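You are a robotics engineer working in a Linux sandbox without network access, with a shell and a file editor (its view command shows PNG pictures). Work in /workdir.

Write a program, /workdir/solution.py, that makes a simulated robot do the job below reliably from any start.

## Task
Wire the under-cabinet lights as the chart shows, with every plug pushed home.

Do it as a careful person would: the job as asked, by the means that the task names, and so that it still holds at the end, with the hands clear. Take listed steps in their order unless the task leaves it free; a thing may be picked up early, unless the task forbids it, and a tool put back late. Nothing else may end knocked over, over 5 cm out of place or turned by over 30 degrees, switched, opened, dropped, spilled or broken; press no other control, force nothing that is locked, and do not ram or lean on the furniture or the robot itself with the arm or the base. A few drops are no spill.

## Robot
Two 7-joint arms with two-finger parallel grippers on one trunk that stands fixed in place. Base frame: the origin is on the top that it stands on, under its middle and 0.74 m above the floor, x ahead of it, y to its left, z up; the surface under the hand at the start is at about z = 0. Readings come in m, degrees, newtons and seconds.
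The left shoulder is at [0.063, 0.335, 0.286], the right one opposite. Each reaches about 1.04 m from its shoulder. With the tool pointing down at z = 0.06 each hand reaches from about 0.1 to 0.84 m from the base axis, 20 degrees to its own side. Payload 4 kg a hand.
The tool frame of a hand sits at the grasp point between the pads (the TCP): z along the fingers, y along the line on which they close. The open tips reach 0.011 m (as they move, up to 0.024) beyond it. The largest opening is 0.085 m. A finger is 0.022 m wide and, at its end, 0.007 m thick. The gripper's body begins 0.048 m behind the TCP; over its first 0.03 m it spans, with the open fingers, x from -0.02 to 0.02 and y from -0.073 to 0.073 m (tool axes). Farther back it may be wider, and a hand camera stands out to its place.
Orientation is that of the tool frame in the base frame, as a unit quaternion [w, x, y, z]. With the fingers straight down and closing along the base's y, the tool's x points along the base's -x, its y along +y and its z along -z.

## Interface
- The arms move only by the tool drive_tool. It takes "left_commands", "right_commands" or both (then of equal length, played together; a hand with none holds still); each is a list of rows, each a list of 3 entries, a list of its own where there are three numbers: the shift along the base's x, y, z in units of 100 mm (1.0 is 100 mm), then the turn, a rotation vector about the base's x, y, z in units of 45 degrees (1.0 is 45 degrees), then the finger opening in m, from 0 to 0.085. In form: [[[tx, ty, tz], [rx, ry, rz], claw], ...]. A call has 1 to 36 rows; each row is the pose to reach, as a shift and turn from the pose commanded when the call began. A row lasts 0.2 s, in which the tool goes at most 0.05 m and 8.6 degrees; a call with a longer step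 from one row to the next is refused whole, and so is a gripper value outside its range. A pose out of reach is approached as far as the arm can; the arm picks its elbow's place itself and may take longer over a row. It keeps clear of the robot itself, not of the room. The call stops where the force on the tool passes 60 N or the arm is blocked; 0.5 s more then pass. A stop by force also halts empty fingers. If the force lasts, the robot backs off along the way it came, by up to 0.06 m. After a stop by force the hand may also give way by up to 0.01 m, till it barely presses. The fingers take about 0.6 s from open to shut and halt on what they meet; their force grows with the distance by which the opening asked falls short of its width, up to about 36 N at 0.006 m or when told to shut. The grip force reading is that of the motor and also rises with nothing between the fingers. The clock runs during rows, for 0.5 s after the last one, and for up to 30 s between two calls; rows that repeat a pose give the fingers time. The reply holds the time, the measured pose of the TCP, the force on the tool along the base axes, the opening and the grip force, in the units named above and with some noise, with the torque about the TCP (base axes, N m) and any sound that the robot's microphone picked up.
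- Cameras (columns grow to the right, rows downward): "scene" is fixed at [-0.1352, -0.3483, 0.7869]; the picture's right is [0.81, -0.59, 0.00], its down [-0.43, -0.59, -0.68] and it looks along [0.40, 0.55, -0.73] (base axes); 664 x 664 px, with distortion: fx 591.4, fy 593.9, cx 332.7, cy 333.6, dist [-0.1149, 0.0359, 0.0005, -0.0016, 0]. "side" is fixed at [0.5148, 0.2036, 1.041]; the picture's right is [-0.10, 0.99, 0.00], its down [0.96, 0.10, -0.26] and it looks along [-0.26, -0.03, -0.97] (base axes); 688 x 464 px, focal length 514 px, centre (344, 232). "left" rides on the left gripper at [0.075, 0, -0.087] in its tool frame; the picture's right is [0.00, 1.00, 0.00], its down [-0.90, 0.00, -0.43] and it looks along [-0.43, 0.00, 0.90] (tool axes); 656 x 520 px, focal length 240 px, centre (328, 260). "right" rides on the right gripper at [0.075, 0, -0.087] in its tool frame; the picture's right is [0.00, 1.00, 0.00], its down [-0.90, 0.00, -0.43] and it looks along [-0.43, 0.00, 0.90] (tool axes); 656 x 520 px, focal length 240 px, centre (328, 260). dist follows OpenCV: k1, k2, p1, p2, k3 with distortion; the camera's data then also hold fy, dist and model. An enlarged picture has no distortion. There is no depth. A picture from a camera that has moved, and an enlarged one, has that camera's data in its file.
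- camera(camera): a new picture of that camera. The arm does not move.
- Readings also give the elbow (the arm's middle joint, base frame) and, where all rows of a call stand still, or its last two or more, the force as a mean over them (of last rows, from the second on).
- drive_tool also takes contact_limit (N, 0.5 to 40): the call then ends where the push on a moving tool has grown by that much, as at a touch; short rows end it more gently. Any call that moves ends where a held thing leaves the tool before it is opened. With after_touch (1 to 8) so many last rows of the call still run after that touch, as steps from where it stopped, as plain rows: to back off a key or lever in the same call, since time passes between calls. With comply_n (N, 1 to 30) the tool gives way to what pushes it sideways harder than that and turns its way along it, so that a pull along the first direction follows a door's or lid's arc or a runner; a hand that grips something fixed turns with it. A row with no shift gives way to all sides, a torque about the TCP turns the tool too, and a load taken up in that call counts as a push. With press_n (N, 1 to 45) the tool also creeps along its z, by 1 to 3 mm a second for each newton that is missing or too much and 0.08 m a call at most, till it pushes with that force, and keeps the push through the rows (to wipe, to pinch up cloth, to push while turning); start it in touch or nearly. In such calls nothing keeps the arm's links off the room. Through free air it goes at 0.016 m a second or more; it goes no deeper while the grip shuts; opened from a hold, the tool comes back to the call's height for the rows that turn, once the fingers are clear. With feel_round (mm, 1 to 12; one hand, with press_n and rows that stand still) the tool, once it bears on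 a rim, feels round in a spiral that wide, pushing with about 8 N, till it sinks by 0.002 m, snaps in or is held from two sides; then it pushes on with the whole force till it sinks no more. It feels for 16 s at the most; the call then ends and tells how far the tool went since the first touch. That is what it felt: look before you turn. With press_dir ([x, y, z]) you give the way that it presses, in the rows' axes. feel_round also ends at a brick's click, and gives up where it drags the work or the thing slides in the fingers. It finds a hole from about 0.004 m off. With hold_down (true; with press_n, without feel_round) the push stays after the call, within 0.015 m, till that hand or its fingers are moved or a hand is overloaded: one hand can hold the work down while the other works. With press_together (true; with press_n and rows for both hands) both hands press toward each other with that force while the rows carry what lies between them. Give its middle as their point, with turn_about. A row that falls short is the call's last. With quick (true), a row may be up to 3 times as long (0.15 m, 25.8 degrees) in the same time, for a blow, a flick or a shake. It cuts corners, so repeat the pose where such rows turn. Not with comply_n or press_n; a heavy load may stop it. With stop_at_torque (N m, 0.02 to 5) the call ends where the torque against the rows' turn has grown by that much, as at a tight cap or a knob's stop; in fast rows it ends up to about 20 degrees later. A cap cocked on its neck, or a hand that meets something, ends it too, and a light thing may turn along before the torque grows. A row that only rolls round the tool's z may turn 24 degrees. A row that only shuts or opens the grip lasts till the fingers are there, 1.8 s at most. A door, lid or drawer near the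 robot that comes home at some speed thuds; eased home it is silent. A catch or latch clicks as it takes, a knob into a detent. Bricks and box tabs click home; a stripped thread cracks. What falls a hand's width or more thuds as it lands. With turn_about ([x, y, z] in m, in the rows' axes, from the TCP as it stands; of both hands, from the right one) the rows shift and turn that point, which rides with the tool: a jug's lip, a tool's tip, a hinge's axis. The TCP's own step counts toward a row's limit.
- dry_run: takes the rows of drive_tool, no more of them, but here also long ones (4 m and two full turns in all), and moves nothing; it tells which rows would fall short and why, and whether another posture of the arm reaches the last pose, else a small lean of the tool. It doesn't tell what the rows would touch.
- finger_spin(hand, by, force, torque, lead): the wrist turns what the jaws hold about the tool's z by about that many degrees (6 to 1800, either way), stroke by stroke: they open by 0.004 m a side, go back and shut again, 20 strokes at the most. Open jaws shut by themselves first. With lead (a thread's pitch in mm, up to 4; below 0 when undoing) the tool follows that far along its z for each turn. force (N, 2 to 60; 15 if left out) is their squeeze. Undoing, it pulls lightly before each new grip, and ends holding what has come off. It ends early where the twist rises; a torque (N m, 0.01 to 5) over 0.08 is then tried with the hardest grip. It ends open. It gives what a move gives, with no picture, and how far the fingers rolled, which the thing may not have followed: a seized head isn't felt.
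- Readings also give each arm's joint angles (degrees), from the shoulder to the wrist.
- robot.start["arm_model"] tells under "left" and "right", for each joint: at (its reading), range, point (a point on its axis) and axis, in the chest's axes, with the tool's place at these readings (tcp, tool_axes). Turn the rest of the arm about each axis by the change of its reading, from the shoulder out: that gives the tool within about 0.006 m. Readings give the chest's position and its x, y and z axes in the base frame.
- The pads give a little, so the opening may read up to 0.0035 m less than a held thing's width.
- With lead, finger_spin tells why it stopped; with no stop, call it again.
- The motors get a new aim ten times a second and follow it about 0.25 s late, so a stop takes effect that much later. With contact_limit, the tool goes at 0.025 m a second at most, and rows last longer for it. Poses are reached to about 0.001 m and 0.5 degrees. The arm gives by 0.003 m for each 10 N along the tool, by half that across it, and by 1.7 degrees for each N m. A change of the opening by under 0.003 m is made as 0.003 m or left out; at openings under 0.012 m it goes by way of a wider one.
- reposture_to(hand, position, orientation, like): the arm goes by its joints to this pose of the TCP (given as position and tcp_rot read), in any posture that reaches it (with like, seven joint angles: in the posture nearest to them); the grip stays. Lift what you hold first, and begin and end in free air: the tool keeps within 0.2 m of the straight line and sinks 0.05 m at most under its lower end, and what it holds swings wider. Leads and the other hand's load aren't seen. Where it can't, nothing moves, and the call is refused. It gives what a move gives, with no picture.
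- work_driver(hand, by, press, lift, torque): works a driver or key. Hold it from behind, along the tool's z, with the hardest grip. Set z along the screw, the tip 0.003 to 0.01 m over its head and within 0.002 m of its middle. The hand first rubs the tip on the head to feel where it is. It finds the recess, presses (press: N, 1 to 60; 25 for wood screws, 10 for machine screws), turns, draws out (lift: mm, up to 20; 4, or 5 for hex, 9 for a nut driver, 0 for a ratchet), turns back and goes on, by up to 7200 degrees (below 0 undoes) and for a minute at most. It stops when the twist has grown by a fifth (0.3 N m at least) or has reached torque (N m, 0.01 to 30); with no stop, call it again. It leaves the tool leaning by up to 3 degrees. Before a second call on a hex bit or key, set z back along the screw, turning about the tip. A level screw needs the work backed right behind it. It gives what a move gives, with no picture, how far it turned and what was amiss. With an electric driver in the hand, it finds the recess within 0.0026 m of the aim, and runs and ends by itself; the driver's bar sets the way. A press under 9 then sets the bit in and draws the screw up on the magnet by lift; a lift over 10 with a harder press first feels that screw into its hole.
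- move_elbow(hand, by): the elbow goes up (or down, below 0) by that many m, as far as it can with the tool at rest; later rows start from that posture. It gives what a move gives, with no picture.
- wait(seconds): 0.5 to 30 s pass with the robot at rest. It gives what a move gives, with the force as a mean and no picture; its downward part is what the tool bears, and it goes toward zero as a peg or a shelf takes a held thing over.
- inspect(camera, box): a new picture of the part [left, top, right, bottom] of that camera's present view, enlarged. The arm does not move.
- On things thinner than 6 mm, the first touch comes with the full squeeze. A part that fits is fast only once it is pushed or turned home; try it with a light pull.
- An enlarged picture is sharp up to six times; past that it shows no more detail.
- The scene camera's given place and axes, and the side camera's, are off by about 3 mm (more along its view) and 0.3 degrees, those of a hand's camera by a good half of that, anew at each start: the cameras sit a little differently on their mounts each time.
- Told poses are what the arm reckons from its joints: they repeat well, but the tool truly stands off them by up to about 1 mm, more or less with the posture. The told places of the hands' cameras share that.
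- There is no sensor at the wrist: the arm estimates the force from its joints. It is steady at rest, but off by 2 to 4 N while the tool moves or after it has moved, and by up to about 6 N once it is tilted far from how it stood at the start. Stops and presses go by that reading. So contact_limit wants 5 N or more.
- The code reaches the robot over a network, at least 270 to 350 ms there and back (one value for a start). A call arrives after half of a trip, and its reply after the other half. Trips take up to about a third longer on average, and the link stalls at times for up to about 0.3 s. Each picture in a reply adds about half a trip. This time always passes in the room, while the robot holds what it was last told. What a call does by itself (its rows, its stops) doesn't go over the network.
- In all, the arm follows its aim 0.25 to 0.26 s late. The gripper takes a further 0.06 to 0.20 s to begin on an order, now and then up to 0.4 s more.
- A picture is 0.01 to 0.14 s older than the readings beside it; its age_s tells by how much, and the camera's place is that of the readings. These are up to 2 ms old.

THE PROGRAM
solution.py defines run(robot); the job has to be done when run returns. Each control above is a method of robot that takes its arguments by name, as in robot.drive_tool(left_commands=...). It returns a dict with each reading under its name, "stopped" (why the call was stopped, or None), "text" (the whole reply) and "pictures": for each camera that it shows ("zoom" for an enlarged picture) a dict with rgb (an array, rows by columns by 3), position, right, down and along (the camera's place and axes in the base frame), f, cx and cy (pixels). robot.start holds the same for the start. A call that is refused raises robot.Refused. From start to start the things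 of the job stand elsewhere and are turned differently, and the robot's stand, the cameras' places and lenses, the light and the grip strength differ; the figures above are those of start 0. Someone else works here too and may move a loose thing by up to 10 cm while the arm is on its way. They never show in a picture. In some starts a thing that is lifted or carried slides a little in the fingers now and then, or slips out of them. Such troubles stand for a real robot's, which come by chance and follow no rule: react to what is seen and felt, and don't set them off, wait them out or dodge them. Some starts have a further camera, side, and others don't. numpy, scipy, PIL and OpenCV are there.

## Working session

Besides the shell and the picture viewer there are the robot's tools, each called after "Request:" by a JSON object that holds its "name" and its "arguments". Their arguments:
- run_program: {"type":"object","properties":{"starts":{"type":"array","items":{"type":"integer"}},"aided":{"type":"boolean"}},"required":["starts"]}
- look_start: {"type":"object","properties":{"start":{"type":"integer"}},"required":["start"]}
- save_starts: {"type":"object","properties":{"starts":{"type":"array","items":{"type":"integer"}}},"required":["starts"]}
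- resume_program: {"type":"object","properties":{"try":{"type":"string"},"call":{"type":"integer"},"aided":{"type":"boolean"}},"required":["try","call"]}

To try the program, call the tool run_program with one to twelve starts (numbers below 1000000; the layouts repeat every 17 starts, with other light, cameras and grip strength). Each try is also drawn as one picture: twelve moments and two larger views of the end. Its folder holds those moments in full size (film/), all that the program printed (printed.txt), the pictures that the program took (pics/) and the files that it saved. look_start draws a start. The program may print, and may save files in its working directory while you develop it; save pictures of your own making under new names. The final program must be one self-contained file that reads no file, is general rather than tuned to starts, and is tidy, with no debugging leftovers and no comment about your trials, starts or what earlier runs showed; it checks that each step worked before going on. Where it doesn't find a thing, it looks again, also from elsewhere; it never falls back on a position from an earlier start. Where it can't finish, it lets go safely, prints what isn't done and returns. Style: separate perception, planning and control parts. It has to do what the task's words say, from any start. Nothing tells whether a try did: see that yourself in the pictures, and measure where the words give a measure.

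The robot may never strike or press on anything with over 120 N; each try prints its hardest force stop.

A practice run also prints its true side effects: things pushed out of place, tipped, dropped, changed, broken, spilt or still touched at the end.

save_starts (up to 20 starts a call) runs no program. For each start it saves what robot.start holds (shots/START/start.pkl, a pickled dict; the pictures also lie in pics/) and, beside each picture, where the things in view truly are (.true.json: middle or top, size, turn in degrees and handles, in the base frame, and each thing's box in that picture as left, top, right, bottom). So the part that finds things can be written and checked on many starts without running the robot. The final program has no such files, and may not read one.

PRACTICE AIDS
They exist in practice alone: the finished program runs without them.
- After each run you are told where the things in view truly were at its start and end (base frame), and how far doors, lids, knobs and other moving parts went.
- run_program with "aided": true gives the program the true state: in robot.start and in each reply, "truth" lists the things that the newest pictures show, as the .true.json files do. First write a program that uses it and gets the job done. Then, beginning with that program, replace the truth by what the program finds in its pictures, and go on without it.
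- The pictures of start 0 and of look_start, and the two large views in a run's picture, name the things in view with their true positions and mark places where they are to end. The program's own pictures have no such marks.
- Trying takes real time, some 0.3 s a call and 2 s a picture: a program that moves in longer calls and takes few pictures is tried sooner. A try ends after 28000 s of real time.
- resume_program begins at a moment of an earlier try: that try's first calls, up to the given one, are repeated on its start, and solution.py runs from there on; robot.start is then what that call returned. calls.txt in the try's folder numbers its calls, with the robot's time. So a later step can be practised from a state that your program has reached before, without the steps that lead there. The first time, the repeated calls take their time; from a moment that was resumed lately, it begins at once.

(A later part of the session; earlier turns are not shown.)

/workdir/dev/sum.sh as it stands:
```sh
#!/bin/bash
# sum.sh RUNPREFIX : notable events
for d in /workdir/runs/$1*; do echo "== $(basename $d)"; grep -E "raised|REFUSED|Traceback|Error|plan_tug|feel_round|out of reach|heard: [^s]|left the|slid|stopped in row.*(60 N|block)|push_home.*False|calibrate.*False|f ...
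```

View /workdir/dev/m0.png

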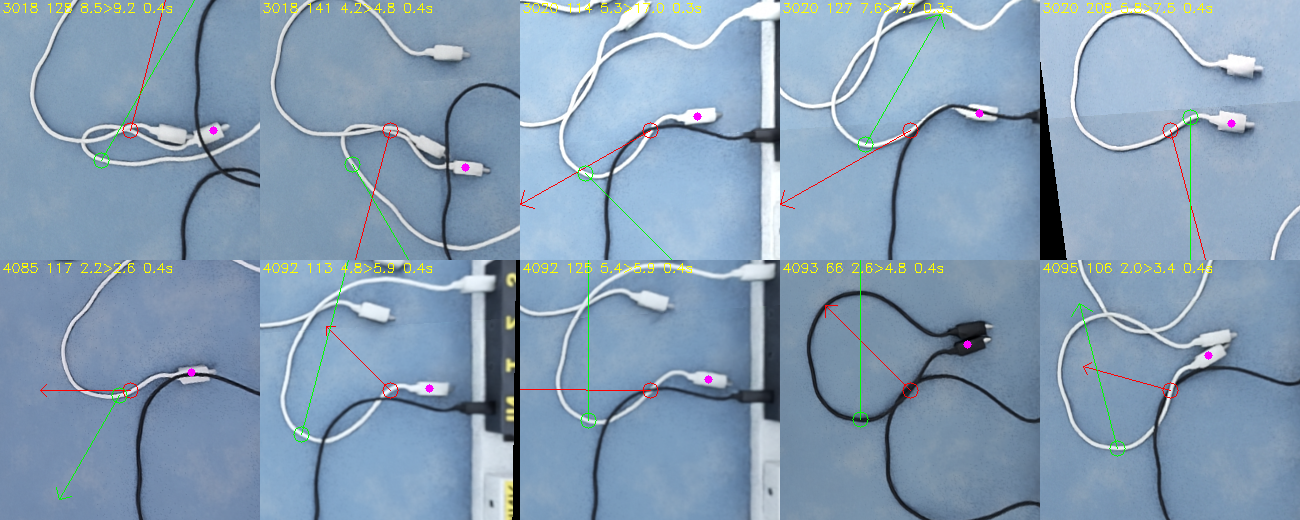

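Request:
{"name": "run_program", "arguments": {"starts": [5109,5110,5111,5101,5103,5104,5108,5112,5115,5100]}}

```text
start 5109: the program ran to its end; ended at 734 s after 315 calls; force stops 0; side effects: none; picture: runs/020_start5109/film.png
truly, at the start (base frame, m): black link lead middle [0.305, -0.205, 0.002]; black plug middle [0.258, -0.104, 0.006], turned 10.0 degrees; black plug middle [0.314, -0.094, 0.006], turned 10.0 degrees; black link lead middle [0.356, -0.082, 0.002]; black plug middle [0.381, 0.027, 0.006], turned -28.0 degrees; black plug middle [0.43, 0.001, 0.006], turned -28.0 degrees; white link lead middle [0.575, -0.07, 0.002]; white plug middle [0.523, 0.029, 0.006], turned 13.0 degrees; white plug middle [0.578, 0.041, 0.006], turned 12.0 degrees; white link lead middle [0.647, -0.097, 0.004]; white plug middle [0.66, 0.014, 0.006], turned -21.0 degrees; white plug middle [0.712, -0.006, 0.006], turned -21.0 degrees; white link lead middle [0.963, -0.094, 0.002]; white plug middle [0.919, 0.009, 0.006], turned 8.0 degrees; white plug middle [0.974, 0.017, 0.006], turned 8.0 degrees; wiring chart middle [0.562, 0.33, 0.133], turned -1.0 degrees
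truly, at the end (base frame, m): black link lead middle [0.318, -0.034, 0.012]; black plug middle [0.28, 0.073, 0.031], turned 0.0 degrees; black plug middle [0.361, 0.073, 0.031], turned 0.0 degrees; black link lead middle [0.501, -0.035, 0.013]; black plug middle [0.399, 0.074, 0.031], turned 1.0 degrees; black plug middle [0.583, 0.073, 0.031], turned 0.0 degrees; white link lead middle [0.621, -0.021, 0.012]; white plug middle [0.495, 0.074, 0.031], turned 1.0 degrees; white plug middle [0.697, 0.073, 0.031], turned 1.0 degrees; white link lead middle [0.679, -0.022, 0.011]; white plug middle [0.621, 0.073, 0.031], turned 0.0 degrees; white plug middle [0.8, 0.074, 0.031], turned 0.0 degrees; white link lead middle [0.781, -0.025, 0.014]; white plug middle [0.659, 0.074, 0.031], turned 0.0 degrees; white plug middle [0.915, 0.074, 0.031], turned -2.0 degrees; wiring chart middle [0.562, 0.33, 0.133], turned -1.0 degrees

start 5110: the program ran to its end; ended at 610 s after 266 calls; force stops 0; side effects: none; picture: runs/020_start5110/film.png
truly, at the start (base frame, m): black link lead middle [0.35, -0.152, 0.002]; black plug middle [0.283, -0.063, 0.006], turned 23.0 degrees; black plug middle [0.334, -0.041, 0.006], turned 23.0 degrees; black link lead middle [0.533, -0.125, 0.003]; black plug middle [0.443, -0.057, 0.006], turned 44.0 degrees; black plug middle [0.488, -0.023, 0.006], turned 34.0 degrees; white link lead middle [0.533, -0.114, 0.004]; white plug middle [0.552, -0.004, 0.006], turned -28.0 degrees; white plug middle [0.604, -0.027, 0.006], turned -25.0 degrees; white link lead middle [0.656, -0.189, 0.002]; white plug middle [0.635, -0.079, 0.006], turned -3.0 degrees; white plug middle [0.691, -0.083, 0.006], turned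 -3.0 degrees; white link lead middle [0.836, -0.198, 0.002]; white plug middle [0.864, -0.09, 0.006], turned -30.0 degrees; white plug middle [0.913, -0.117, 0.006], turned -30.0 degrees; wiring chart middle [0.572, 0.329, 0.133], turned -1.0 degrees
truly, at the end (base frame, m): black link lead middle [0.317, -0.034, 0.014]; black plug middle [0.28, 0.074, 0.031], turned 0.0 degrees; black plug middle [0.361, 0.073, 0.031], turned 0.0 degrees; black link lead middle [0.489, -0.032, 0.011]; black plug middle [0.399, 0.073, 0.031], turned 1.0 degrees; black plug middle [0.583, 0.073, 0.031], turned 0.0 degrees; white link lead middle [0.597, -0.032, 0.013]; white plug middle [0.495, 0.074, 0.031], turned 1.0 degrees; white plug middle [0.697, 0.072, 0.031], turned -1.0 degrees; white link lead middle [0.718, -0.033, 0.014]; white plug middle [0.621, 0.074, 0.031], turned 0.0 degrees; white plug middle [0.8, 0.073, 0.031], turned -1.0 degrees; white link lead middle [0.783, -0.026, 0.017]; white plug middle [0.659, 0.073, 0.031], turned 1.0 degrees; white plug middle [0.915, 0.074, 0.031], turned -1.0 degrees; wiring chart middle [0.572, 0.329, 0.133], turned -1.0 degrees

start 5111: the program ran to its end; ended at 599 s after 269 calls; force stops 0; side effects: none; picture: runs/020_start5111/film.png
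truly, at the start (base frame, m): black link lead middle [0.279, -0.168, 0.002]; black plug middle [0.266, -0.057, 0.006], turned -8.0 degrees; black plug middle [0.322, -0.065, 0.006], turned -8.0 degrees; black link lead middle [0.412, -0.117, 0.002]; black plug middle [0.417, -0.006, 0.006], turned -17.0 degrees; black plug middle [0.47, -0.023, 0.006], turned -17.0 degrees; white link lead middle [0.604, -0.082, 0.003]; white plug middle [0.607, 0.021, 0.006], turned -4.0 degrees; white plug middle [0.663, 0.017, 0.006], turned -4.0 degrees; white link lead middle [0.659, -0.15, 0.003]; white plug middle [0.682, -0.041, 0.006], turned -26.0 degrees; white plug middle [0.732, -0.066, 0.006], turned -26.0 degrees; white link lead middle [0.929, -0.214, 0.002]; white plug middle [0.884, -0.112, 0.006], turned 9.0 degrees; white plug middle [0.94, -0.103, 0.006], turned 9.0 degrees; wiring chart middle [0.558, 0.321, 0.133], turned 1.0 degrees
truly, at the end (base frame, m): black link lead middle [0.324, -0.034, 0.012]; black plug middle [0.28, 0.074, 0.031], turned 0.0 degrees; black plug middle [0.361, 0.074, 0.031], turned 0.0 degrees; black link lead middle [0.486, -0.033, 0.012]; black plug middle [0.399, 0.074, 0.031], turned 0.0 degrees; black plug middle [0.583, 0.074, 0.031], turned -1.0 degrees; white link lead middle [0.584, -0.031, 0.013]; white plug middle [0.495, 0.074, 0.031], turned 1.0 degrees; white plug middle [0.697, 0.074, 0.031], turned -1.0 degrees; white link lead middle [0.711, -0.032, 0.013]; white plug middle [0.621, 0.073, 0.031], turned 0.0 degrees; white plug middle [0.8, 0.073, 0.031], turned -1.0 degrees; white link lead middle [0.781, -0.027, 0.017]; white plug middle [0.659, 0.074, 0.031], turned 0.0 degrees; white plug middle [0.914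, 0.073, 0.032], turned -1.0 degrees; wiring chart middle [0.558, 0.321, 0.133], turned 1.0 degrees

start 5101: the program ran to its end; ended at 513 s after 231 calls; force stops 0; side effects: none; picture: runs/020_start5101/film.png
truly, at the start (base frame, m): black link lead middle [0.268, 0.231, 0.002]; black plug middle [0.379, 0.243, 0.006], turned -99.0 degrees; black plug middle [0.37, 0.187, 0.006], turned -99.0 degrees; black link lead middle [0.21, 0.085, 0.002]; black plug middle [0.318, 0.112, 0.006], turned -90.0 degrees; black plug middle [0.318, 0.056, 0.006], turned -91.0 degrees; white link lead middle [0.262, -0.046, 0.002]; white plug middle [0.373, -0.053, 0.006], turned -108.0 degrees; white plug middle [0.355, -0.106, 0.006], turned -108.0 degrees; white link lead middle [0.179, -0.161, 0.002]; white plug middle [0.287, -0.132, 0.006], turned -89.0 degrees; white plug middle [0.287, -0.188, 0.006], turned -89.0 degrees; white link lead middle [0.206, -0.334, 0.002]; white plug middle [0.312, -0.368, 0.006], turned -122.0 degrees; white plug middle [0.283, -0.415, 0.006], turned -122.0 degrees; wiring chart middle [0.672, 0.017, 0.133], turned -89.0 degrees
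truly, at the end (base frame, m): black link lead middle [0.316, 0.232, 0.015]; black plug middle [0.424, 0.27, 0.031], turned -90.0 degrees; black plug middle [0.423, 0.189, 0.031], turned -90.0 degrees; black link lead middle [0.317, 0.066, 0.011]; black plug middle [0.424, 0.151, 0.031], turned -90.0 degrees; black plug middle [0.422, -0.033, 0.03], turned -91.0 degrees; white link lead middle [0.318, -0.054, 0.013]; white plug middle [0.424, 0.055, 0.031], turned -90.0 degrees; white plug middle [0.424, -0.147, 0.031], turned -91.0 degrees; white link lead middle [0.318, -0.169, 0.013]; white plug middle [0.424, -0.071, 0.031], turned -90.0 degrees; white plug middle [0.423, -0.25, 0.031], turned -91.0 degrees; white link lead middle [0.324, -0.24, 0.013]; white plug middle [0.424, -0.109, 0.031], turned -91.0 degrees; white plug middle [0.424, -0.365, 0.031], turned -90.0 degrees

start 5103: the program ran to its end; ended at 448 s after 208 calls; force stops 0; side effects: none; picture: runs/020_start5103/film.png
truly, at the start (base frame, m): black link lead middle [0.263, 0.399, 0.002]; black plug middle [0.369, 0.364, 0.006], turned -123.0 degrees; black plug middle [0.338, 0.317, 0.006], turned -123.0 degrees; black link lead middle [0.224, 0.153, 0.002]; black plug middle [0.334, 0.142, 0.006], turned -110.0 degrees; black plug middle [0.315, 0.089, 0.006], turned -110.0 degrees; white link lead middle [0.252, -0.024, 0.002]; white plug middle [0.344, 0.038, 0.006], turned -71.0 degrees; white plug middle [0.363, -0.014, 0.006], turned -71.0 degrees; white link lead middle [0.25, -0.221, 0.002]; white plug middle [0.358, -0.165, 0.006], turned -74.0 degrees; white plug middle [0.373, -0.219, 0.006], turned -74.0 degrees; white link lead middle [0.199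, -0.36, 0.002]; white plug middle [0.275, -0.277, 0.006], turned -57.0 degrees; white plug middle [0.305, -0.324, 0.006], turned -57.0 degrees; wiring chart middle [0.662, 0.022, 0.133], turned -90.0 degrees
truly, at the end (base frame, m): black link lead middle [0.316, 0.276, 0.014]; black plug middle [0.423, 0.32, 0.032], turned -90.0 degrees; black plug middle [0.423, 0.239, 0.031], turned -90.0 degrees; black link lead middle [0.317, 0.111, 0.014]; black plug middle [0.424, 0.201, 0.031], turned -90.0 degrees; black plug middle [0.424, 0.017, 0.031], turned -90.0 degrees; white link lead middle [0.318, 0.0, 0.012]; white plug middle [0.422, 0.105, 0.031], turned -90.0 degrees; white plug middle [0.424, -0.097, 0.031], turned -90.0 degrees; white link lead middle [0.309, -0.106, 0.012]; white plug middle [0.424, -0.021, 0.031], turned -90.0 degrees; white plug middle [0.424, -0.2, 0.031], turned -90.0 degrees; white link lead middle [0.324, -0.189, 0.015]; white plug middle [0.423, -0.059, 0.031], turned -91.0 degrees; white plug middle [0.424, -0.315, 0.031], turned -91.0 degrees

start 5104: the program ran to its end; ended at 557 s after 249 calls; force stops 0; side effects: none; picture: runs/020_start5104/film.png
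truly, at the start (base frame, m): black link lead middle [0.19, 0.287, 0.002]; black plug middle [0.301, 0.281, 0.006], turned -108.0 degrees; black plug middle [0.284, 0.228, 0.006], turned -108.0 degrees; black link lead middle [0.198, 0.124, 0.004]; black plug middle [0.306, 0.148, 0.006], turned -90.0 degrees; black plug middle [0.307, 0.095, 0.006], turned -94.0 degrees; white link lead middle [0.209, 0.026, 0.002]; white plug middle [0.32, 0.021, 0.006], turned -106.0 degrees; white plug middle [0.305, -0.033, 0.006], turned -106.0 degrees; white link lead middle [0.182, -0.258, 0.003]; white plug middle [0.256, -0.173, 0.006], turned -59.0 degrees; white plug middle [0.286, -0.222, 0.006], turned -56.0 degrees; white link lead middle [0.21, -0.349, 0.003]; white plug middle [0.312, -0.393, 0.006], turned -127.0 degrees; white plug middle [0.278, -0.437, 0.006], turned -127.0 degrees; wiring chart middle [0.618, 0.047, 0.133], turned -90.0 degrees
truly, at the end (base frame, m): black link lead middle [0.266, 0.227, 0.013]; black plug middle [0.374, 0.27, 0.031], turned -90.0 degrees; black plug middle [0.374, 0.189, 0.031], turned -90.0 degrees; black link lead middle [0.267, 0.056, 0.014]; black plug middle [0.373, 0.151, 0.031], turned -89.0 degrees; black plug middle [0.373, -0.033, 0.031], turned -90.0 degrees; white link lead middle [0.271, -0.043, 0.011]; white plug middle [0.374, 0.055, 0.031], turned -89.0 degrees; white plug middle [0.374, -0.147, 0.031], turned -90.0 degrees; white link lead middle [0.279, -0.124, 0.013]; white plug middle [0.374, -0.071, 0.031], turned -90.0 degrees; white plug middle [0.374, -0.25, 0.031], turned -91.0 degrees; white link lead middle [0.286, -0.233, 0.019]; white plug middle [0.374, -0.109, 0.031], turned -90.0 degrees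; white plug middle [0.374, -0.365, 0.031], turned -90.0 degrees

start 5108: the program ran to its end; ended at 511 s after 223 calls; force stops 0; side effects: none; picture: runs/020_start5108/film.png
truly, at the start (base frame, m): black link lead middle [0.258, 0.132, 0.006]; black plug middle [0.346, 0.19, 0.006], turned -58.0 degrees; black plug middle [0.375, 0.143, 0.006], turned -58.0 degrees; black link lead middle [0.218, 0.096, 0.002]; black plug middle [0.329, 0.097, 0.006], turned -104.0 degrees; black plug middle [0.316, 0.043, 0.006], turned -104.0 degrees; white link lead middle [0.231, -0.222, 0.003]; white plug middle [0.311, -0.144, 0.006], turned -60.0 degrees; white plug middle [0.339, -0.193, 0.006], turned -61.0 degrees; white link lead middle [0.269, -0.311, 0.003]; white plug middle [0.375, -0.279, 0.006], turned -85.0 degrees; white plug middle [0.38, -0.335, 0.006], turned -86.0 degrees; white link lead middle [0.195, -0.449, 0.002]; white plug middle [0.3, -0.414, 0.006], turned -86.0 degrees; white plug middle [0.304, -0.47, 0.006], turned -86.0 degrees; wiring chart middle [0.676, -0.019, 0.133], turned -91.0 degrees
truly, at the end (base frame, m): black link lead middle [0.317, 0.198, 0.017]; black plug middle [0.424, 0.22, 0.031], turned -90.0 degrees; black plug middle [0.424, 0.139, 0.031], turned -90.0 degrees; black link lead middle [0.317, 0.01, 0.012]; black plug middle [0.423, 0.101, 0.031], turned -89.0 degrees; black plug middle [0.424, -0.083, 0.031], turned -90.0 degrees; white link lead middle [0.328, -0.067, 0.012]; white plug middle [0.423, 0.005, 0.031], turned -90.0 degrees; white plug middle [0.424, -0.197, 0.031], turned -91.0 degrees; white link lead middle [0.321, -0.199, 0.012]; white plug middle [0.423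, -0.121, 0.031], turned -90.0 degrees; white plug middle [0.423, -0.3, 0.031], turned -90.0 degrees; white link lead middle [0.325, -0.29, 0.012]; white plug middle [0.424, -0.159, 0.031], turned -90.0 degrees; white plug middle [0.423, -0.415, 0.031], turned -91.0 degrees

start 5112: the program ran to its end; ended at 514 s after 238 calls; force stops 0; side effects: none; picture: runs/020_start5112/film.png
truly, at the start (base frame, m): black link lead middle [0.24, 0.356, 0.002]; black plug middle [0.351, 0.343, 0.006], turned -111.0 degrees; black plug middle [0.331, 0.291, 0.006], turned -111.0 degrees; black link lead middle [0.262, 0.177, 0.002]; black plug middle [0.368, 0.141, 0.006], turned -123.0 degrees; black plug middle [0.337, 0.094, 0.006], turned -123.0 degrees; white link lead middle [0.287, -0.009, 0.002]; white plug middle [0.392, -0.001, 0.006], turned -89.0 degrees; white plug middle [0.393, -0.057, 0.006], turned -89.0 degrees; white link lead middle [0.238, -0.129, 0.003]; white plug middle [0.335, -0.075, 0.006], turned -75.0 degrees; white plug middle [0.35, -0.129, 0.006], turned -74.0 degrees; white link lead middle [0.197, -0.243, 0.003]; white plug middle [0.303, -0.276, 0.006], turned -120.0 degrees; white plug middle [0.274, -0.324, 0.006], turned -123.0 degrees; wiring chart middle [0.668, -0.02, 0.133], turned -88.0 degrees
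truly, at the end (base frame, m): black link lead middle [0.316, 0.276, 0.014]; black plug middle [0.424, 0.32, 0.031], turned -90.0 degrees; black plug middle [0.423, 0.239, 0.031], turned -90.0 degrees; black link lead middle [0.317, 0.107, 0.013]; black plug middle [0.423, 0.201, 0.031], turned -90.0 degrees; black plug middle [0.423, 0.017, 0.031], turned -91.0 degrees; white link lead middle [0.326, 0.035, 0.012]; white plug middle [0.424, 0.105, 0.031], turned -90.0 degrees; white plug middle [0.423, -0.097, 0.031], turned -91.0 degrees; white link lead middle [0.341, -0.073, 0.017]; white plug middle [0.423, -0.021, 0.031], turned -90.0 degrees; white plug middle [0.423, -0.2, 0.031], turned -92.0 degrees; white link lead middle [0.327, -0.186, 0.015]; white plug middle [0.423, -0.059, 0.031], turned -90.0 degrees; white plug middle [0.423, -0.315, 0.031], turned -91.0 degrees

start 5115: the program ran to its end; ended at 504 s after 231 calls; force stops 0; side effects: none; picture: runs/020_start5115/film.png
truly, at the start (base frame, m): black link lead middle [0.273, 0.359, 0.002]; black plug middle [0.383, 0.344, 0.006], turned -113.0 degrees; black plug middle [0.362, 0.292, 0.006], turned -113.0 degrees; black link lead middle [0.261, 0.184, 0.003]; black plug middle [0.357, 0.24, 0.006], turned -74.0 degrees; black plug middle [0.373, 0.186, 0.006], turned -74.0 degrees; white link lead middle [0.227, 0.072, 0.004]; white plug middle [0.337, 0.089, 0.006], turned -97.0 degrees; white plug middle [0.332, 0.032, 0.006], turned -97.0 degrees; white link lead middle [0.255, -0.051, 0.002]; white plug middle [0.363, -0.08, 0.006], turned -121.0 degrees; white plug middle [0.334, -0.128, 0.006], turned -121.0 degrees; white link lead middle [0.24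, -0.349, 0.002]; white plug middle [0.332, -0.286, 0.006], turned -70.0 degrees; white plug middle [0.351, -0.339, 0.006], turned -70.0 degrees; wiring chart middle [0.661, 0.097, 0.133], turned -91.0 degrees
truly, at the end (base frame, m): black link lead middle [0.316, 0.334, 0.012]; black plug middle [0.424, 0.37, 0.031], turned -90.0 degrees; black plug middle [0.424, 0.289, 0.031], turned -90.0 degrees; black link lead middle [0.324, 0.134, 0.012]; black plug middle [0.424, 0.251, 0.031], turned -89.0 degrees; black plug middle [0.424, 0.067, 0.031], turned -90.0 degrees; white link lead middle [0.347, 0.042, 0.02]; white plug middle [0.423, -0.047, 0.031], turned -91.0 degrees; white plug middle [0.423, 0.155, 0.031], turned -89.0 degrees; white link lead middle [0.317, -0.058, 0.013]; white plug middle [0.423, 0.029, 0.031], turned -89.0 degrees; white plug middle [0.424, -0.15, 0.031], turned -90.0 degrees; white link lead middle [0.324, -0.139, 0.015]; white plug middle [0.424, -0.009, 0.031], turned -90.0 degrees; white plug middle [0.424, -0.265, 0.031], turned -91.0 degrees

start 5100: the program ran to its end; ended at 556 s after 247 calls; force stops 0; side effects: none; picture: runs/020_start5100/film.png
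truly, at the start (base frame, m): black link lead middle [0.279, 0.479, 0.002]; black plug middle [0.391, 0.485, 0.006], turned -101.0 degrees; black plug middle [0.38, 0.43, 0.006], turned -101.0 degrees; black link lead middle [0.215, 0.2, 0.003]; black plug middle [0.32, 0.237, 0.006], turned -85.0 degrees; black plug middle [0.325, 0.182, 0.006], turned -84.0 degrees; white link lead middle [0.251, 0.107, 0.003]; white plug middle [0.362, 0.113, 0.006], turned -102.0 degrees; white plug middle [0.351, 0.059, 0.006], turned -102.0 degrees; white link lead middle [0.187, -0.021, 0.003]; white plug middle [0.303, -0.011, 0.006], turned -95.0 degrees; white plug middle [0.286, -0.07, 0.006], turned -104.0 degrees; white link lead middle [0.191, -0.141, 0.002]; white plug middle [0.303, -0.155, 0.006], turned -110.0 degrees; white plug middle [0.281, -0.207, 0.006], turned -113.0 degrees; wiring chart middle [0.676, 0.106, 0.133], turned -92.0 degrees
truly, at the end (base frame, m): black link lead middle [0.316, 0.377, 0.014]; black plug middle [0.424, 0.42, 0.031], turned -90.0 degrees; black plug middle [0.424, 0.339, 0.031], turned -90.0 degrees; black link lead middle [0.317, 0.204, 0.012]; black plug middle [0.424, 0.301, 0.031], turned -90.0 degrees; black plug middle [0.424, 0.117, 0.031], turned -90.0 degrees; white link lead middle [0.318, 0.098, 0.013]; white plug middle [0.424, 0.205, 0.031], turned -90.0 degrees; white plug middle [0.423, 0.003, 0.031], turned -90.0 degrees; white link lead middle [0.319, -0.011, 0.013]; white plug middle [0.424, 0.079, 0.031], turned -90.0 degrees; white plug middle [0.423, -0.1, 0.031], turned -91.0 degrees; white link lead middle [0.324, -0.089, 0.013]; white plug middle [0.424, 0.041, 0.031], turned -91.0 degrees; white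 plug middle [0.424, -0.215, 0.031], turned -91.0 degrees
```

```bash
cd /workdir; dev/sum.sh 020 170 | grep -v -E "^is_touched|^rest_pose"; for d in runs/020*; do echo $d $(grep '^seated_gap' $d/log.txt | sed 's/.*\] //' | awk '{print $1}' | tr '\n' ' '); done; cat runs/020*/printed.txt
```

```text
== 020_start5100
plan_tug [0.4s] w[0.357 0.117]h9 left at [0.2496 0.1343 0.0018] h197 pitch 20 open 0.016 shift [-0.075  -0.1299  0.    ] cost 3.5
plan_tug [0.4s] w[0.307 0.012]h-3 left at [0.2546 0.0183 0.0018] h154 pitch 0 open 0.016 shift [-0.0676 -0.0181  0.    ] cost 1.4
snaps: 24 24 14 24 24 24 24 14 14 14  min certainty:  26 26 
== 020_start5101
plan_tug [0.4s] w[ 0.289 -0.12 ]h6 right at [ 0.2479 -0.1243  0.0018] h173 pitch 20 open 0.016 shift [-0.07  0.    0.  ] cost 1.5
snaps: 24 24 14 14 14 24 24 24 24 24  min certainty: 24 24 27 
== 020_start5103
snaps: 14 24 14 24 14 14 14 14 24 24  min certainty: 26 26 36 
== 020_start5104
recover [0.0s] NOTE False [-48.4, 21.0, 1.5, 101.6, -0.6, 57.5, 110.4]
plan_tug [0.3s] w[ 0.301 -0.031]h-15 right at [ 0.2174 -0.0405  0.0018] h190 pitch 20 open 0.016 shift [-0.0849 -0.0849  0.    ] cost 2.8
plan_tug [0.3s] w[ 0.31  -0.387]h-62 right at [ 0.2979 -0.3285  0.0018] h-107 pitch 20 open 0.016 shift [-0.025   0.0433  0.    ] cost 2.9
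snaps: 24 14 24 24 14 14 24 14 14 14  min certainty: 24 24 28 
== 020_start5108
recover [0.0s] NOTE False [-44.8, 24.8, 0.2, 95.4, -0.1, 59.7, 105.1]
snaps: 14 14 24 14 14 24 24 24 24 24  min certainty: 7 7 7 
== 020_start5109
plan_tug [0.4s] w[0.578 0.036]h102 left at [ 0.639  -0.0526  0.0018] h102 pitch 0 open 0.016 shift [-0.2078 -0.12    0.    ] cost 4.1
plan_tug [0.4s] w[ 0.432 -0.041]h81 left at [ 0.455  -0.1586  0.0018] h69 pitch 0 open 0.016 shift [0.1645 0.095  0.    ] cost 4.3
plan_tug [0.4s] w[ 0.505 -0.041]h144 left at [ 0.5888 -0.1032  0.0018] h8 pitch 0 open 0.016 shift [-0.24  0.    0.  ] cost 13.5
plan_step [0.0s] NOTE no step; 0 options
plan_step [0.0s] NOTE no step; 0 options
hidden_mate [0.0s] NOTE phantom w[ 0.428 -0.196]h-8
plan_tug [0.3s] w[ 0.428 -0.196]h-8 left at [ 0.3745 -0.1874  0.0018] h-6 pitch 0 open 0.016 shift [0.2318 0.0621 0.    ] cost 4.1
plan_tug [0.3s] w[ 0.395 -0.034]h99 left at [ 0.4034 -0.074   0.0018] h126 pitch 0 open 0.016 shift [ 0.1061 -0.1061  0.    ] cost 2.6
plan_tug [0.3s] w[0.499 0.021]h178 left at [0.5387 0.0192 0.0018] h150 pitch 0 open 0.016 shift [ 0.035  -0.0606  0.    ] cost 1.1
plan_relay [0.1s] NOTE none
plan_relay [0.1s] NOTE none
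plan_tug [0.4s] w[0.92  0.003]h96 right at [ 0.9195 -0.0472  0.0018] h234 pitch -48 open 0.016 shift [-0.2078 -0.12    0.    ] cost 18.3
plan_tug [0.5s] w[0.975 0.012]h97 right at [ 0.9218 -0.1514  0.0018] h173 pitch -35 open 0.022 shift [-0.2898  0.0776  0.    ] cost 64.7
fit_held_plug [0.2s] none
snaps: 24 24 24 24 14 14 24 24 24 24  min certainty: 21 21 24 
== 020_start5110
recover [0.0s] NOTE False [-46.1, 25.1, -0.5, 94.9, 0.4, 60.0, -104.6]
take raised Setback('the fingers did not get the plug')
plan_tug [0.3s] w[ 0.599 -0.036]h48 left at [ 0.5711 -0.0912  0.0018] h88 pitch 0 open 0.016 shift [-0.045  -0.0779  0.    ] cost 1.7
plan_tug [0.4s] w[ 0.637 -0.061]h95 right at [ 0.642  -0.1023  0.0018] h90 pitch 0 open 0.016 shift [-0.   -0.07  0.  ] cost 0.9
plan_relay [0.0s] NOTE w[ 0.9   -0.113]h-2 right flip 180 pitch -30 to [ 0.673  -0.1385  0.    ] h90
snaps: 24 24 24 24 24 14 24 24 14 24  min certainty: 25 25 26 
== 020_start5111
plan_relay [0.1s] NOTE w[ 0.697 -0.029]h44 right flip 180 pitch 0 to [ 0.6122 -0.0182  0.    ] h90
plan_relay [0.1s] NOTE none
plan_relay [0.1s] NOTE none
plan_tug [0.4s] w[ 0.884 -0.116]h99 right at [ 0.8898 -0.1577  0.0018] h228 pitch -35 open 0.022 shift [-0.24  0.    0.  ] cost 6.3
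plan_tug [0.4s] w[ 0.94  -0.108]h96 right at [ 0.9663 -0.1652  0.0018] h163 pitch -48 open 0.022 shift [-0.2898  0.0776  0.    ] cost 18.1
plan_relay [0.0s] NOTE w[ 0.886 -0.123]h-2 right flip 180 pitch -30 to [ 0.672  -0.1384  0.    ] h90
plan_tug [0.3s] w[ 0.713 -0.094]h28 right at [ 0.6768 -0.1151  0.0018] h235 pitch 0 open 0.016 shift [-0.035  -0.0606  0.    ] cost 1.9
snaps: 24 14 14 14 24 24 24 24 24 24  min certainty: 13 13 27 
== 020_start5112
plan_relay [0.0s] NOTE none
plan_tug [0.4s] w[0.388 0.   ]h1 left at [0.3186 0.0395 0.0018] h134 pitch 0 open 0.016 shift [0.0311 0.1159 0.    ] cost 2.8
plan_tug [0.4s] w[ 0.332 -0.075]h16 left at [ 0.2921 -0.0846  0.0018] h-6 pitch 0 open 0.016 shift [-0.0483 -0.0129  0.    ] cost 0.8
snaps: 24 24 24 24 14 14 24 24 24 24  min certainty: 25 25 27 
== 020_start5115
plan_tug [0.4s] w[0.322 0.045]h-27 right at [0.2418 0.1341 0.0018] h-19 pitch 0 open 0.016 shift [-0.075  -0.1299  0.    ] cost 3.7
plan_tug [0.4s] w[0.326 0.028]h-10 right at [0.2854 0.0339 0.0018] h14 pitch 0 open 0.016 shift [-0.0779  0.045   0.    ] cost 3.5
snaps: 24 14 24 24 14 24 24 24 24 14  min certainty: 7 7 25 
runs/020_start5100 -0.5 -0.2 -0.4 -0.3 -0.3 -0.3 -0.3 -0.4 -1.4 -0.9
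runs/020_start5101 -0.1 0.5 -0.7 -0.4 -0.1 1.4 -0.9 -0.4 -1.2 -0.9
runs/020_start5103 -0.5 -0.5 -0.5 -0.3 -0.4 -0.4 0.8 -0.2 0.3 -0.2
runs/020_start5104 -1.2 -1.1 -0.6 -0.7 -0.6 -0.3 -0.7 -0.6 -0.6 -0.6
runs/020_start5108 -0.7 -1.0 -0.9 -0.7 -0.6 -0.8 -0.8 -0.6 -0.6 -0.6
runs/020_start5109 -0.2 -0.3 0.0 -0.1 -0.1 -0.0 0.1 -0.0 0.1 0.0
runs/020_start5110 -0.2 0.0 1.0 -0.2 -0.2 0.0 -0.3 -0.2 -0.4 -0.3
runs/020_start5111 -0.2 -0.0 -1.1 -0.3 -0.2 -0.2 -0.6 -0.5 -0.6 -0.5
runs/020_start5112 -0.6 0.1 -0.3 -0.3 -0.1 -0.0 -0.3 0.3 -0.2 -0.2
runs/020_start5115 0.1 0.0 -0.2 -0.3 -0.2 -0.3 -0.0 -0.7 -1.1 -1.1
```

```bash
cd /workdir; for x in "5101 CONTROLLER.IN" "5103 SINK" "5110 CONTROLLER.3" "5101 DIMMER.OUT" "5103 RANGE"; do set -- $x; echo "== $x"; awk -v pat="sight_sockets.*$2" '$0~pat{f=1} f{print} f&&/^push_home/{exit}' runs/020_start$1/log.txt | sed 's/\["stopped.*/STOP/; s/, .press_dir.: \[[^]]*\]//' | cut -c1-200; done
```

```text
== 5101 CONTROLLER.IN
sight_sockets [0.0s] ['CONTROLLER IN'] of ['CONTROLLER IN'] miss [0.099  0.3702]
fit_held_plug [0.0s] match 0.74 0.97 moved [0.4566 0.3949 0.3027] [0.2 0.  1. ] 
   #87 t180.6 r 4  [ 0.4014 -0.0335  0.0519] [ 0.2 -0.1 -1.1] F [0.8, 0.6, 1.5] w 0.0119 j7 94.9 
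   #88 t181.8 r 2  [ 0.4025 -0.0329  0.0522] [-0.3  0.2 -0.3] F [1.2, -0.3, 0.8] w 0.0119 j7 93.8 
   #89 t183.5 r 1 {'contact_limit': 7} [ 0.4108 -0.0333  0.0513] [-0.5  0.1 -1. ] F [-0.4, 0.3, 1.8] w 0.0119 j7 95.8 STOP
   #90 t186.4 r 10 {'press_n': 14} [ 0.4151 -0.0332  0.0516] [-0.1 -0.1 -1.5] F [-12.8, -2.6, 5.8] w 0.0119 j7 97.2 ['heard: snap']
enter [0.0s] True at [-0.3302 -0.2739 -0.1931]
   #91 t188.4 r 6 {'press_n': 3} [ 0.4149 -0.0333  0.0514] [-0.2  0.1 -1. ] F [-3.8, 0.2, 1.5] w 0.0119 j7 96.6 
   #92 t190.4 r 3  [ 0.4149 -0.0333  0.0514] [-0.3  0.1 -1. ] F [0.0, 0.8, 2.6] w 0.0189 j7 96.6 
   #93 t192.3 r 5  [ 0.4179 -0.0328  0.097 ] [-0.3  0.1 -1. ] F [1.0, -0.2, -0.6] w 0.0189 j7 100.1 
push_home [0.0s] True
== 5103 SINK
sight_sockets [0.0s] ['SINK'] of ['SINK'] miss [0.0662 0.2486]
fit_held_plug [0.0s] match 0.92 0.94 moved [0.1694 0.027  0.0163] [ 0.2  0.1 -1. ] 
   #123 t268.7 l 4  [0.4027 0.1046 0.0526] [-0.2  0.   1.3] F [-0.8, -0.4, -0.7] w 0.012 j7 116.6 
   #124 t269.9 l 2  [0.4038 0.1057 0.0526] [-0.2  0.   1.3] F [-1.0, -0.6, -0.6] w 0.012 j7 116.8 
   #125 t271.7 l 1 {'contact_limit': 7} [0.4126 0.1051 0.0523] [-0.3  0.1  0.7] F [0.2, 0.5, -1.5] w 0.012 j7 118.6 STOP
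   #126 t274.6 l 10 {'press_n': 14} [0.4167 0.1052 0.0524] [-0.7 -0.2  0.2] F [-13.0, -0.2, 1.9] w 0.012 j7 119.9 ['heard: snap']
enter [0.0s] True at [-0.3311 -0.152  -0.5665]
   #127 t276.6 l 6 {'press_n': 3} [0.4165 0.1051 0.0522] [-0.5 -0.3  0.8] F [-3.5, 0.2, -3.4] w 0.012 j7 119.0 
   #128 t278.3 l 3  [0.417  0.1052 0.0524] [-0.5  0.1  1.1] F [0.2, 0.5, -0.8] w 0.0189 j7 118.5 
   #129 t280.0 l 4  [0.4162 0.1056 0.0981] [-0.5  0.1  1.1] F [-0.1, -0.3, -1.6] w 0.0189 j7 121.8 
push_home [0.0s] True
== 5110 CONTROLLER.3
sight_sockets [0.0s] ['CONTROLLER 3'] of ['CONTROLLER 3'] miss [0.2447 0.0843]
fit_held_plug [0.0s] match 0.85 0.93 moved [ 0.5241 -0.085   0.6696] [ 0.1 -0.   2. ] 
   #151 t333.6 l 4  [0.6924 0.0531 0.0533] [90.1 -9.7 -1.7] F [1.6, -0.4, 0.7] w 0.0119 j7 53.1 
   #152 t334.8 l 2  [0.6935 0.0535 0.0509] [ 89.5 -10.3  -2. ] F [2.9, 0.4, 3.2] w 0.0119 j7 53.2 
   #153 t336.3 l 1 {'contact_limit': 7} [0.693  0.0602 0.0516] [ 89.7 -10.2  -1.8] F [0.3, -0.1, 0.5] w 0.0119 j7 53.4 STOP
   #154 t339.2 l 10 {'press_n': 14} [0.6921 0.0675 0.0523] [ 89.1 -10.5  -2.9] F [4.6, -12.6, 0.5] w 0.0119 j7 54.7 ['heard: snap']
enter [0.0s] True at [0.2123 0.1969 0.0431]
   #155 t341.3 l 6 {'press_n': 3} [0.6925 0.0672 0.052 ] [ 89.5 -10.3  -2.2] F [0.4, -3.4, 3.0] w 0.0119 j7 54.0 
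   #156 t342.9 l 3  [0.6932 0.069  0.0508] [ 89.5 -10.3  -2.2] F [0.4, -1.4, 3.1] w 0.0187 j7 54.2 
   #157 t344.8 l 5  [0.6851 0.071  0.0953] [ 89.5 -10.3  -2.2] F [1.9, 0.0, 0.0] w 0.0187 j7 54.6 
push_home [0.0s] True
== 5101 DIMMER.OUT
sight_sockets [0.0s] ['DIMMER OUT'] of ['DIMMER OUT'] miss [0.4444 0.0154]
fit_held_plug [0.0s] match 0.88 0.94 moved [ 0.351   0.3051 -0.5074] [ 0.   0.  -0.5] 
   #70 t143.4 r 4  [0.4022 0.1516 0.052 ] [-0.  -0.3  0.9] F [1.1, -1.0, 0.7] w 0.0119 j7 92.8 
   #71 t144.7 r 2  [0.4029 0.1509 0.0521] [-0.  -0.1  0.3] F [0.6, -0.6, 0.1] w 0.0119 j7 93.3 
   #72 t146.2 r 1 {'contact_limit': 7} [0.4095 0.1508 0.0511] [-0.1 -0.1  0.5] F [0.4, -2.3, 2.1] w 0.0119 j7 94.2 STOP
   #73 t149.0 r 10 {'press_n': 14} [0.4181 0.1507 0.0513] [ 0.1 -0.5 -0.3] F [-13.6, -4.7, 2.2] w 0.0119 j7 96.7 ['heard: snap']
enter [0.0s] True at [ 1.7782 -0.4769 -0.9651]
   #74 t151.1 r 6 {'press_n': 3} [0.4179 0.1506 0.0511] [-0.  -0.2  0.2] F [-2.3, -1.4, -0.2] w 0.0119 j7 95.9 
   #75 t152.7 r 3  [0.4192 0.1507 0.0523] [0.  0.2 0.5] F [0.8, -0.3, -0.9] w 0.0189 j7 95.8 
   #76 t154.6 r 5  [0.4189 0.15   0.0971] [0.  0.3 0.5] F [0.9, -1.5, 0.4] w 0.0189 j7 97.5 
push_home [0.0s] True
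== 5103 RANGE
sight_sockets [0.0s] ['RANGE'] of ['RANGE'] miss [0.2668 0.0267]
fit_held_plug [0.0s] match 0.95 0.97 moved [0.3547 0.2336 0.584 ] [ 0.2 -0.1  0.8] 
   #157 t339.8 l 4  [ 0.4028 -0.1991  0.0522] [-0.2 -0.1 -0.2] F [-0.6, 0.2, -0.2] w 0.012 j7 105.6 
   #158 t341.1 l 2  [ 0.4028 -0.2007  0.0517] [-0.1  0.3 -0.6] F [0.4, 0.8, -0.7] w 0.012 j7 106.0 
   #159 t342.8 l 1 {'contact_limit': 7} [ 0.4127 -0.2     0.0518] [-0.2  0.3 -0.9] F [-0.1, 0.2, -1.7] w 0.012 j7 107.6 STOP
   #160 t345.6 l 10 {'press_n': 14} [ 0.4172 -0.2001  0.0521] [-0.4  0.7 -1.4] F [-12.6, 5.4, 3.2] w 0.012 j7 108.8 ['heard: snap']
enter [0.0s] True at [ 0.9193 -0.0383 -0.2972]
   #161 t347.7 l 6 {'press_n': 3} [ 0.4169 -0.2001  0.0518] [-0.2  0.3 -0.7] F [-2.7, 1.7, 0.5] w 0.012 j7 107.9 
   #162 t349.4 l 3  [ 0.4184 -0.2005  0.052 ] [-0.2  0.3 -0.7] F [-1.5, 0.5, -0.3] w 0.0189 j7 108.1 
   #163 t351.2 l 5  [ 0.4186 -0.2009  0.0974] [-0.2  0.3 -0.7] F [-0.9, 0.5, -1.2] w 0.0189 j7 109.2 
push_home [0.0s] True
```

```bash
cd /workdir; sed -n '88,93p' runs/020_start5101/calls.txt | cut -c1-160; cat > solution.py <<'E'
import numpy as np
def run(robot):
    def show(tag):
        r = robot.camera(camera="right")
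        p = [t["centre"] for t in r.get("truth", []) if "black plug" in t["name"] and abs(t["centre"][1] + 0.033) < 0.01]
        print(tag, p, r["right_position"], r["right_force"])
    show("snapped")
    rows = [[[0, 0, 0], [0, 0, 0], 0.0]] * 10
    for force in (24, 35, 45):
        r = robot.drive_tool(right_commands=rows, press_n=force, press_dir=[1, 0, 0], comply_n=3)
        print([l for l in r["text"].splitlines() if l.startswith("heard")])
        show(force)
    robot.drive_tool(right_commands=rows, press_n=3, press_dir=[1, 0, 0])
    robot.drive_tool(right_commands=[[[0, 0, 0], [0, 0, 0], 0.019]] * 3)
    robot.drive_tool(right_commands=[[[0, 0, 0.2], [0, 0, 0], 0.019], [[0, 0, 0.45], [0, 0, 0], 0.019]])
    show("free")
E
```

```text
88 181.8 s drive_tool
89 183.5 s drive_tool
90 186.4 s drive_tool
91 188.4 s drive_tool
92 190.4 s drive_tool
93 192.3 s drive_tool
```

Request:
{"name": "resume_program", "arguments": {"try": "020_start5101", "call": 90, "aided": true}}

```text
start 5101: the program crashed; ended at 187 s after 1 calls; force stops 0; side effects: black link b is still touched; picture: runs/021_start5101/film.png
truly, at the start (base frame, m): black link lead middle [0.268, 0.231, 0.002]; black plug middle [0.379, 0.243, 0.006], turned -99.0 degrees; black plug middle [0.37, 0.187, 0.006], turned -99.0 degrees; black link lead middle [0.21, 0.085, 0.002]; black plug middle [0.318, 0.112, 0.006], turned -90.0 degrees; black plug middle [0.318, 0.056, 0.006], turned -91.0 degrees; white link lead middle [0.262, -0.046, 0.002]; white plug middle [0.373, -0.053, 0.006], turned -108.0 degrees; white plug middle [0.355, -0.106, 0.006], turned -108.0 degrees; white link lead middle [0.179, -0.161, 0.002]; white plug middle [0.287, -0.132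, 0.006], turned -89.0 degrees; white plug middle [0.287, -0.188, 0.006], turned -89.0 degrees; white link lead middle [0.206, -0.334, 0.002]; white plug middle [0.312, -0.368, 0.006], turned -122.0 degrees; white plug middle [0.283, -0.415, 0.006], turned -122.0 degrees; wiring chart middle [0.672, 0.017, 0.133], turned -89.0 degrees
truly, at the end (base frame, m): black link lead middle [0.316, 0.232, 0.014]; black plug middle [0.424, 0.27, 0.031], turned -90.0 degrees; black plug middle [0.423, 0.189, 0.032], turned -90.0 degrees; black link lead middle [0.316, 0.061, 0.014]; black plug middle [0.424, 0.151, 0.031], turned -90.0 degrees; black plug middle [0.422, -0.033, 0.031], turned -90.0 degrees; white link lead middle [0.262, -0.046, 0.002]; white plug middle [0.373, -0.053, 0.006], turned -108.0 degrees; white plug middle [0.355, -0.106, 0.006], turned -108.0 degrees; white link lead middle [0.179, -0.161, 0.002]; white plug middle [0.287, -0.132, 0.006], turned -89.0 degrees; white plug middle [0.287, -0.188, 0.006], turned -89.0 degrees; white link lead middle [0.206, -0.334, 0.002]; white plug middle [0.312, -0.368, 0.006], turned -122.0 degrees; white plug middle [0.283, -0.415, 0.006], turned -122.0 degrees; wiring chart middle [0.672, 0.017, 0.133], turned -89.0 degrees
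Traceback (most recent call last):
  File "solution.py", line 7, in run
    show("snapped")
    ~~~~^^^^^^^^^^^
  File "solution.py", line 6, in show
    print(tag, p, r["right_position"], r["right_force"])
                  ~^^^^^^^^^^^^^^^^^^
KeyError: 'right_position'
```

```bash
cd /workdir; sed -i 's/print(tag, p, r\["right_position"\], r\["right_force"\])/print(tag, p)/; s/print(\[l for l in r\["text"\]/print(r["right_position"], r["right_force"], [l for l in r["text"]/' solution.py
```

```text
(no output)
```

Request:
{"name": "resume_program", "arguments": {"try": "020_start5101", "call": 90, "aided": true}}

```text
start 5101: the program ran to its end; ended at 204 s after 11 calls; force stops 0; side effects: none; picture: runs/022_start5101/film.png
truly, at the start (base frame, m): black link lead middle [0.268, 0.231, 0.002]; black plug middle [0.379, 0.243, 0.006], turned -99.0 degrees; black plug middle [0.37, 0.187, 0.006], turned -99.0 degrees; black link lead middle [0.21, 0.085, 0.002]; black plug middle [0.318, 0.112, 0.006], turned -90.0 degrees; black plug middle [0.318, 0.056, 0.006], turned -91.0 degrees; white link lead middle [0.262, -0.046, 0.002]; white plug middle [0.373, -0.053, 0.006], turned -108.0 degrees; white plug middle [0.355, -0.106, 0.006], turned -108.0 degrees; white link lead middle [0.179, -0.161, 0.002]; white plug middle [0.287, -0.132, 0.006], turned -89.0 degrees; white plug middle [0.287, -0.188, 0.006], turned -89.0 degrees; white link lead middle [0.206, -0.334, 0.002]; white plug middle [0.312, -0.368, 0.006], turned -122.0 degrees; white plug middle [0.283, -0.415, 0.006], turned -122.0 degrees; wiring chart middle [0.672, 0.017, 0.133], turned -89.0 degrees
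truly, at the end (base frame, m): black link lead middle [0.316, 0.232, 0.014]; black plug middle [0.424, 0.27, 0.031], turned -90.0 degrees; black plug middle [0.423, 0.189, 0.032], turned -90.0 degrees; black link lead middle [0.317, 0.061, 0.014]; black plug middle [0.424, 0.151, 0.031], turned -90.0 degrees; black plug middle [0.423, -0.033, 0.032], turned -90.0 degrees; white link lead middle [0.262, -0.046, 0.002]; white plug middle [0.373, -0.053, 0.006], turned -108.0 degrees; white plug middle [0.355, -0.106, 0.006], turned -108.0 degrees; white link lead middle [0.179, -0.161, 0.002]; white plug middle [0.287, -0.132, 0.006], turned -89.0 degrees; white plug middle [0.287, -0.188, 0.006], turned -89.0 degrees; white link lead middle [0.206, -0.334, 0.002]; white plug middle [0.312, -0.368, 0.006], turned -122.0 degrees; white plug middle [0.283, -0.415, 0.006], turned -122.0 degrees; wiring chart middle [0.672, 0.017, 0.133], turned -89.0 degrees
snapped [[0.422, -0.033, 0.031]]
[0.4168, -0.0332, 0.0518] [-24.0, -0.8, 4.3] []
24 [[0.424, -0.033, 0.032]]
[0.4175, -0.0332, 0.0518] [-34.5, -1.3, 4.7] []
35 [[0.423, -0.033, 0.032]]
[0.4206, -0.0336, 0.0517] [-1.3, -0.7, 1.5] []
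45 [[0.423, -0.033, 0.032]]
free [[0.423, -0.033, 0.032]]
```

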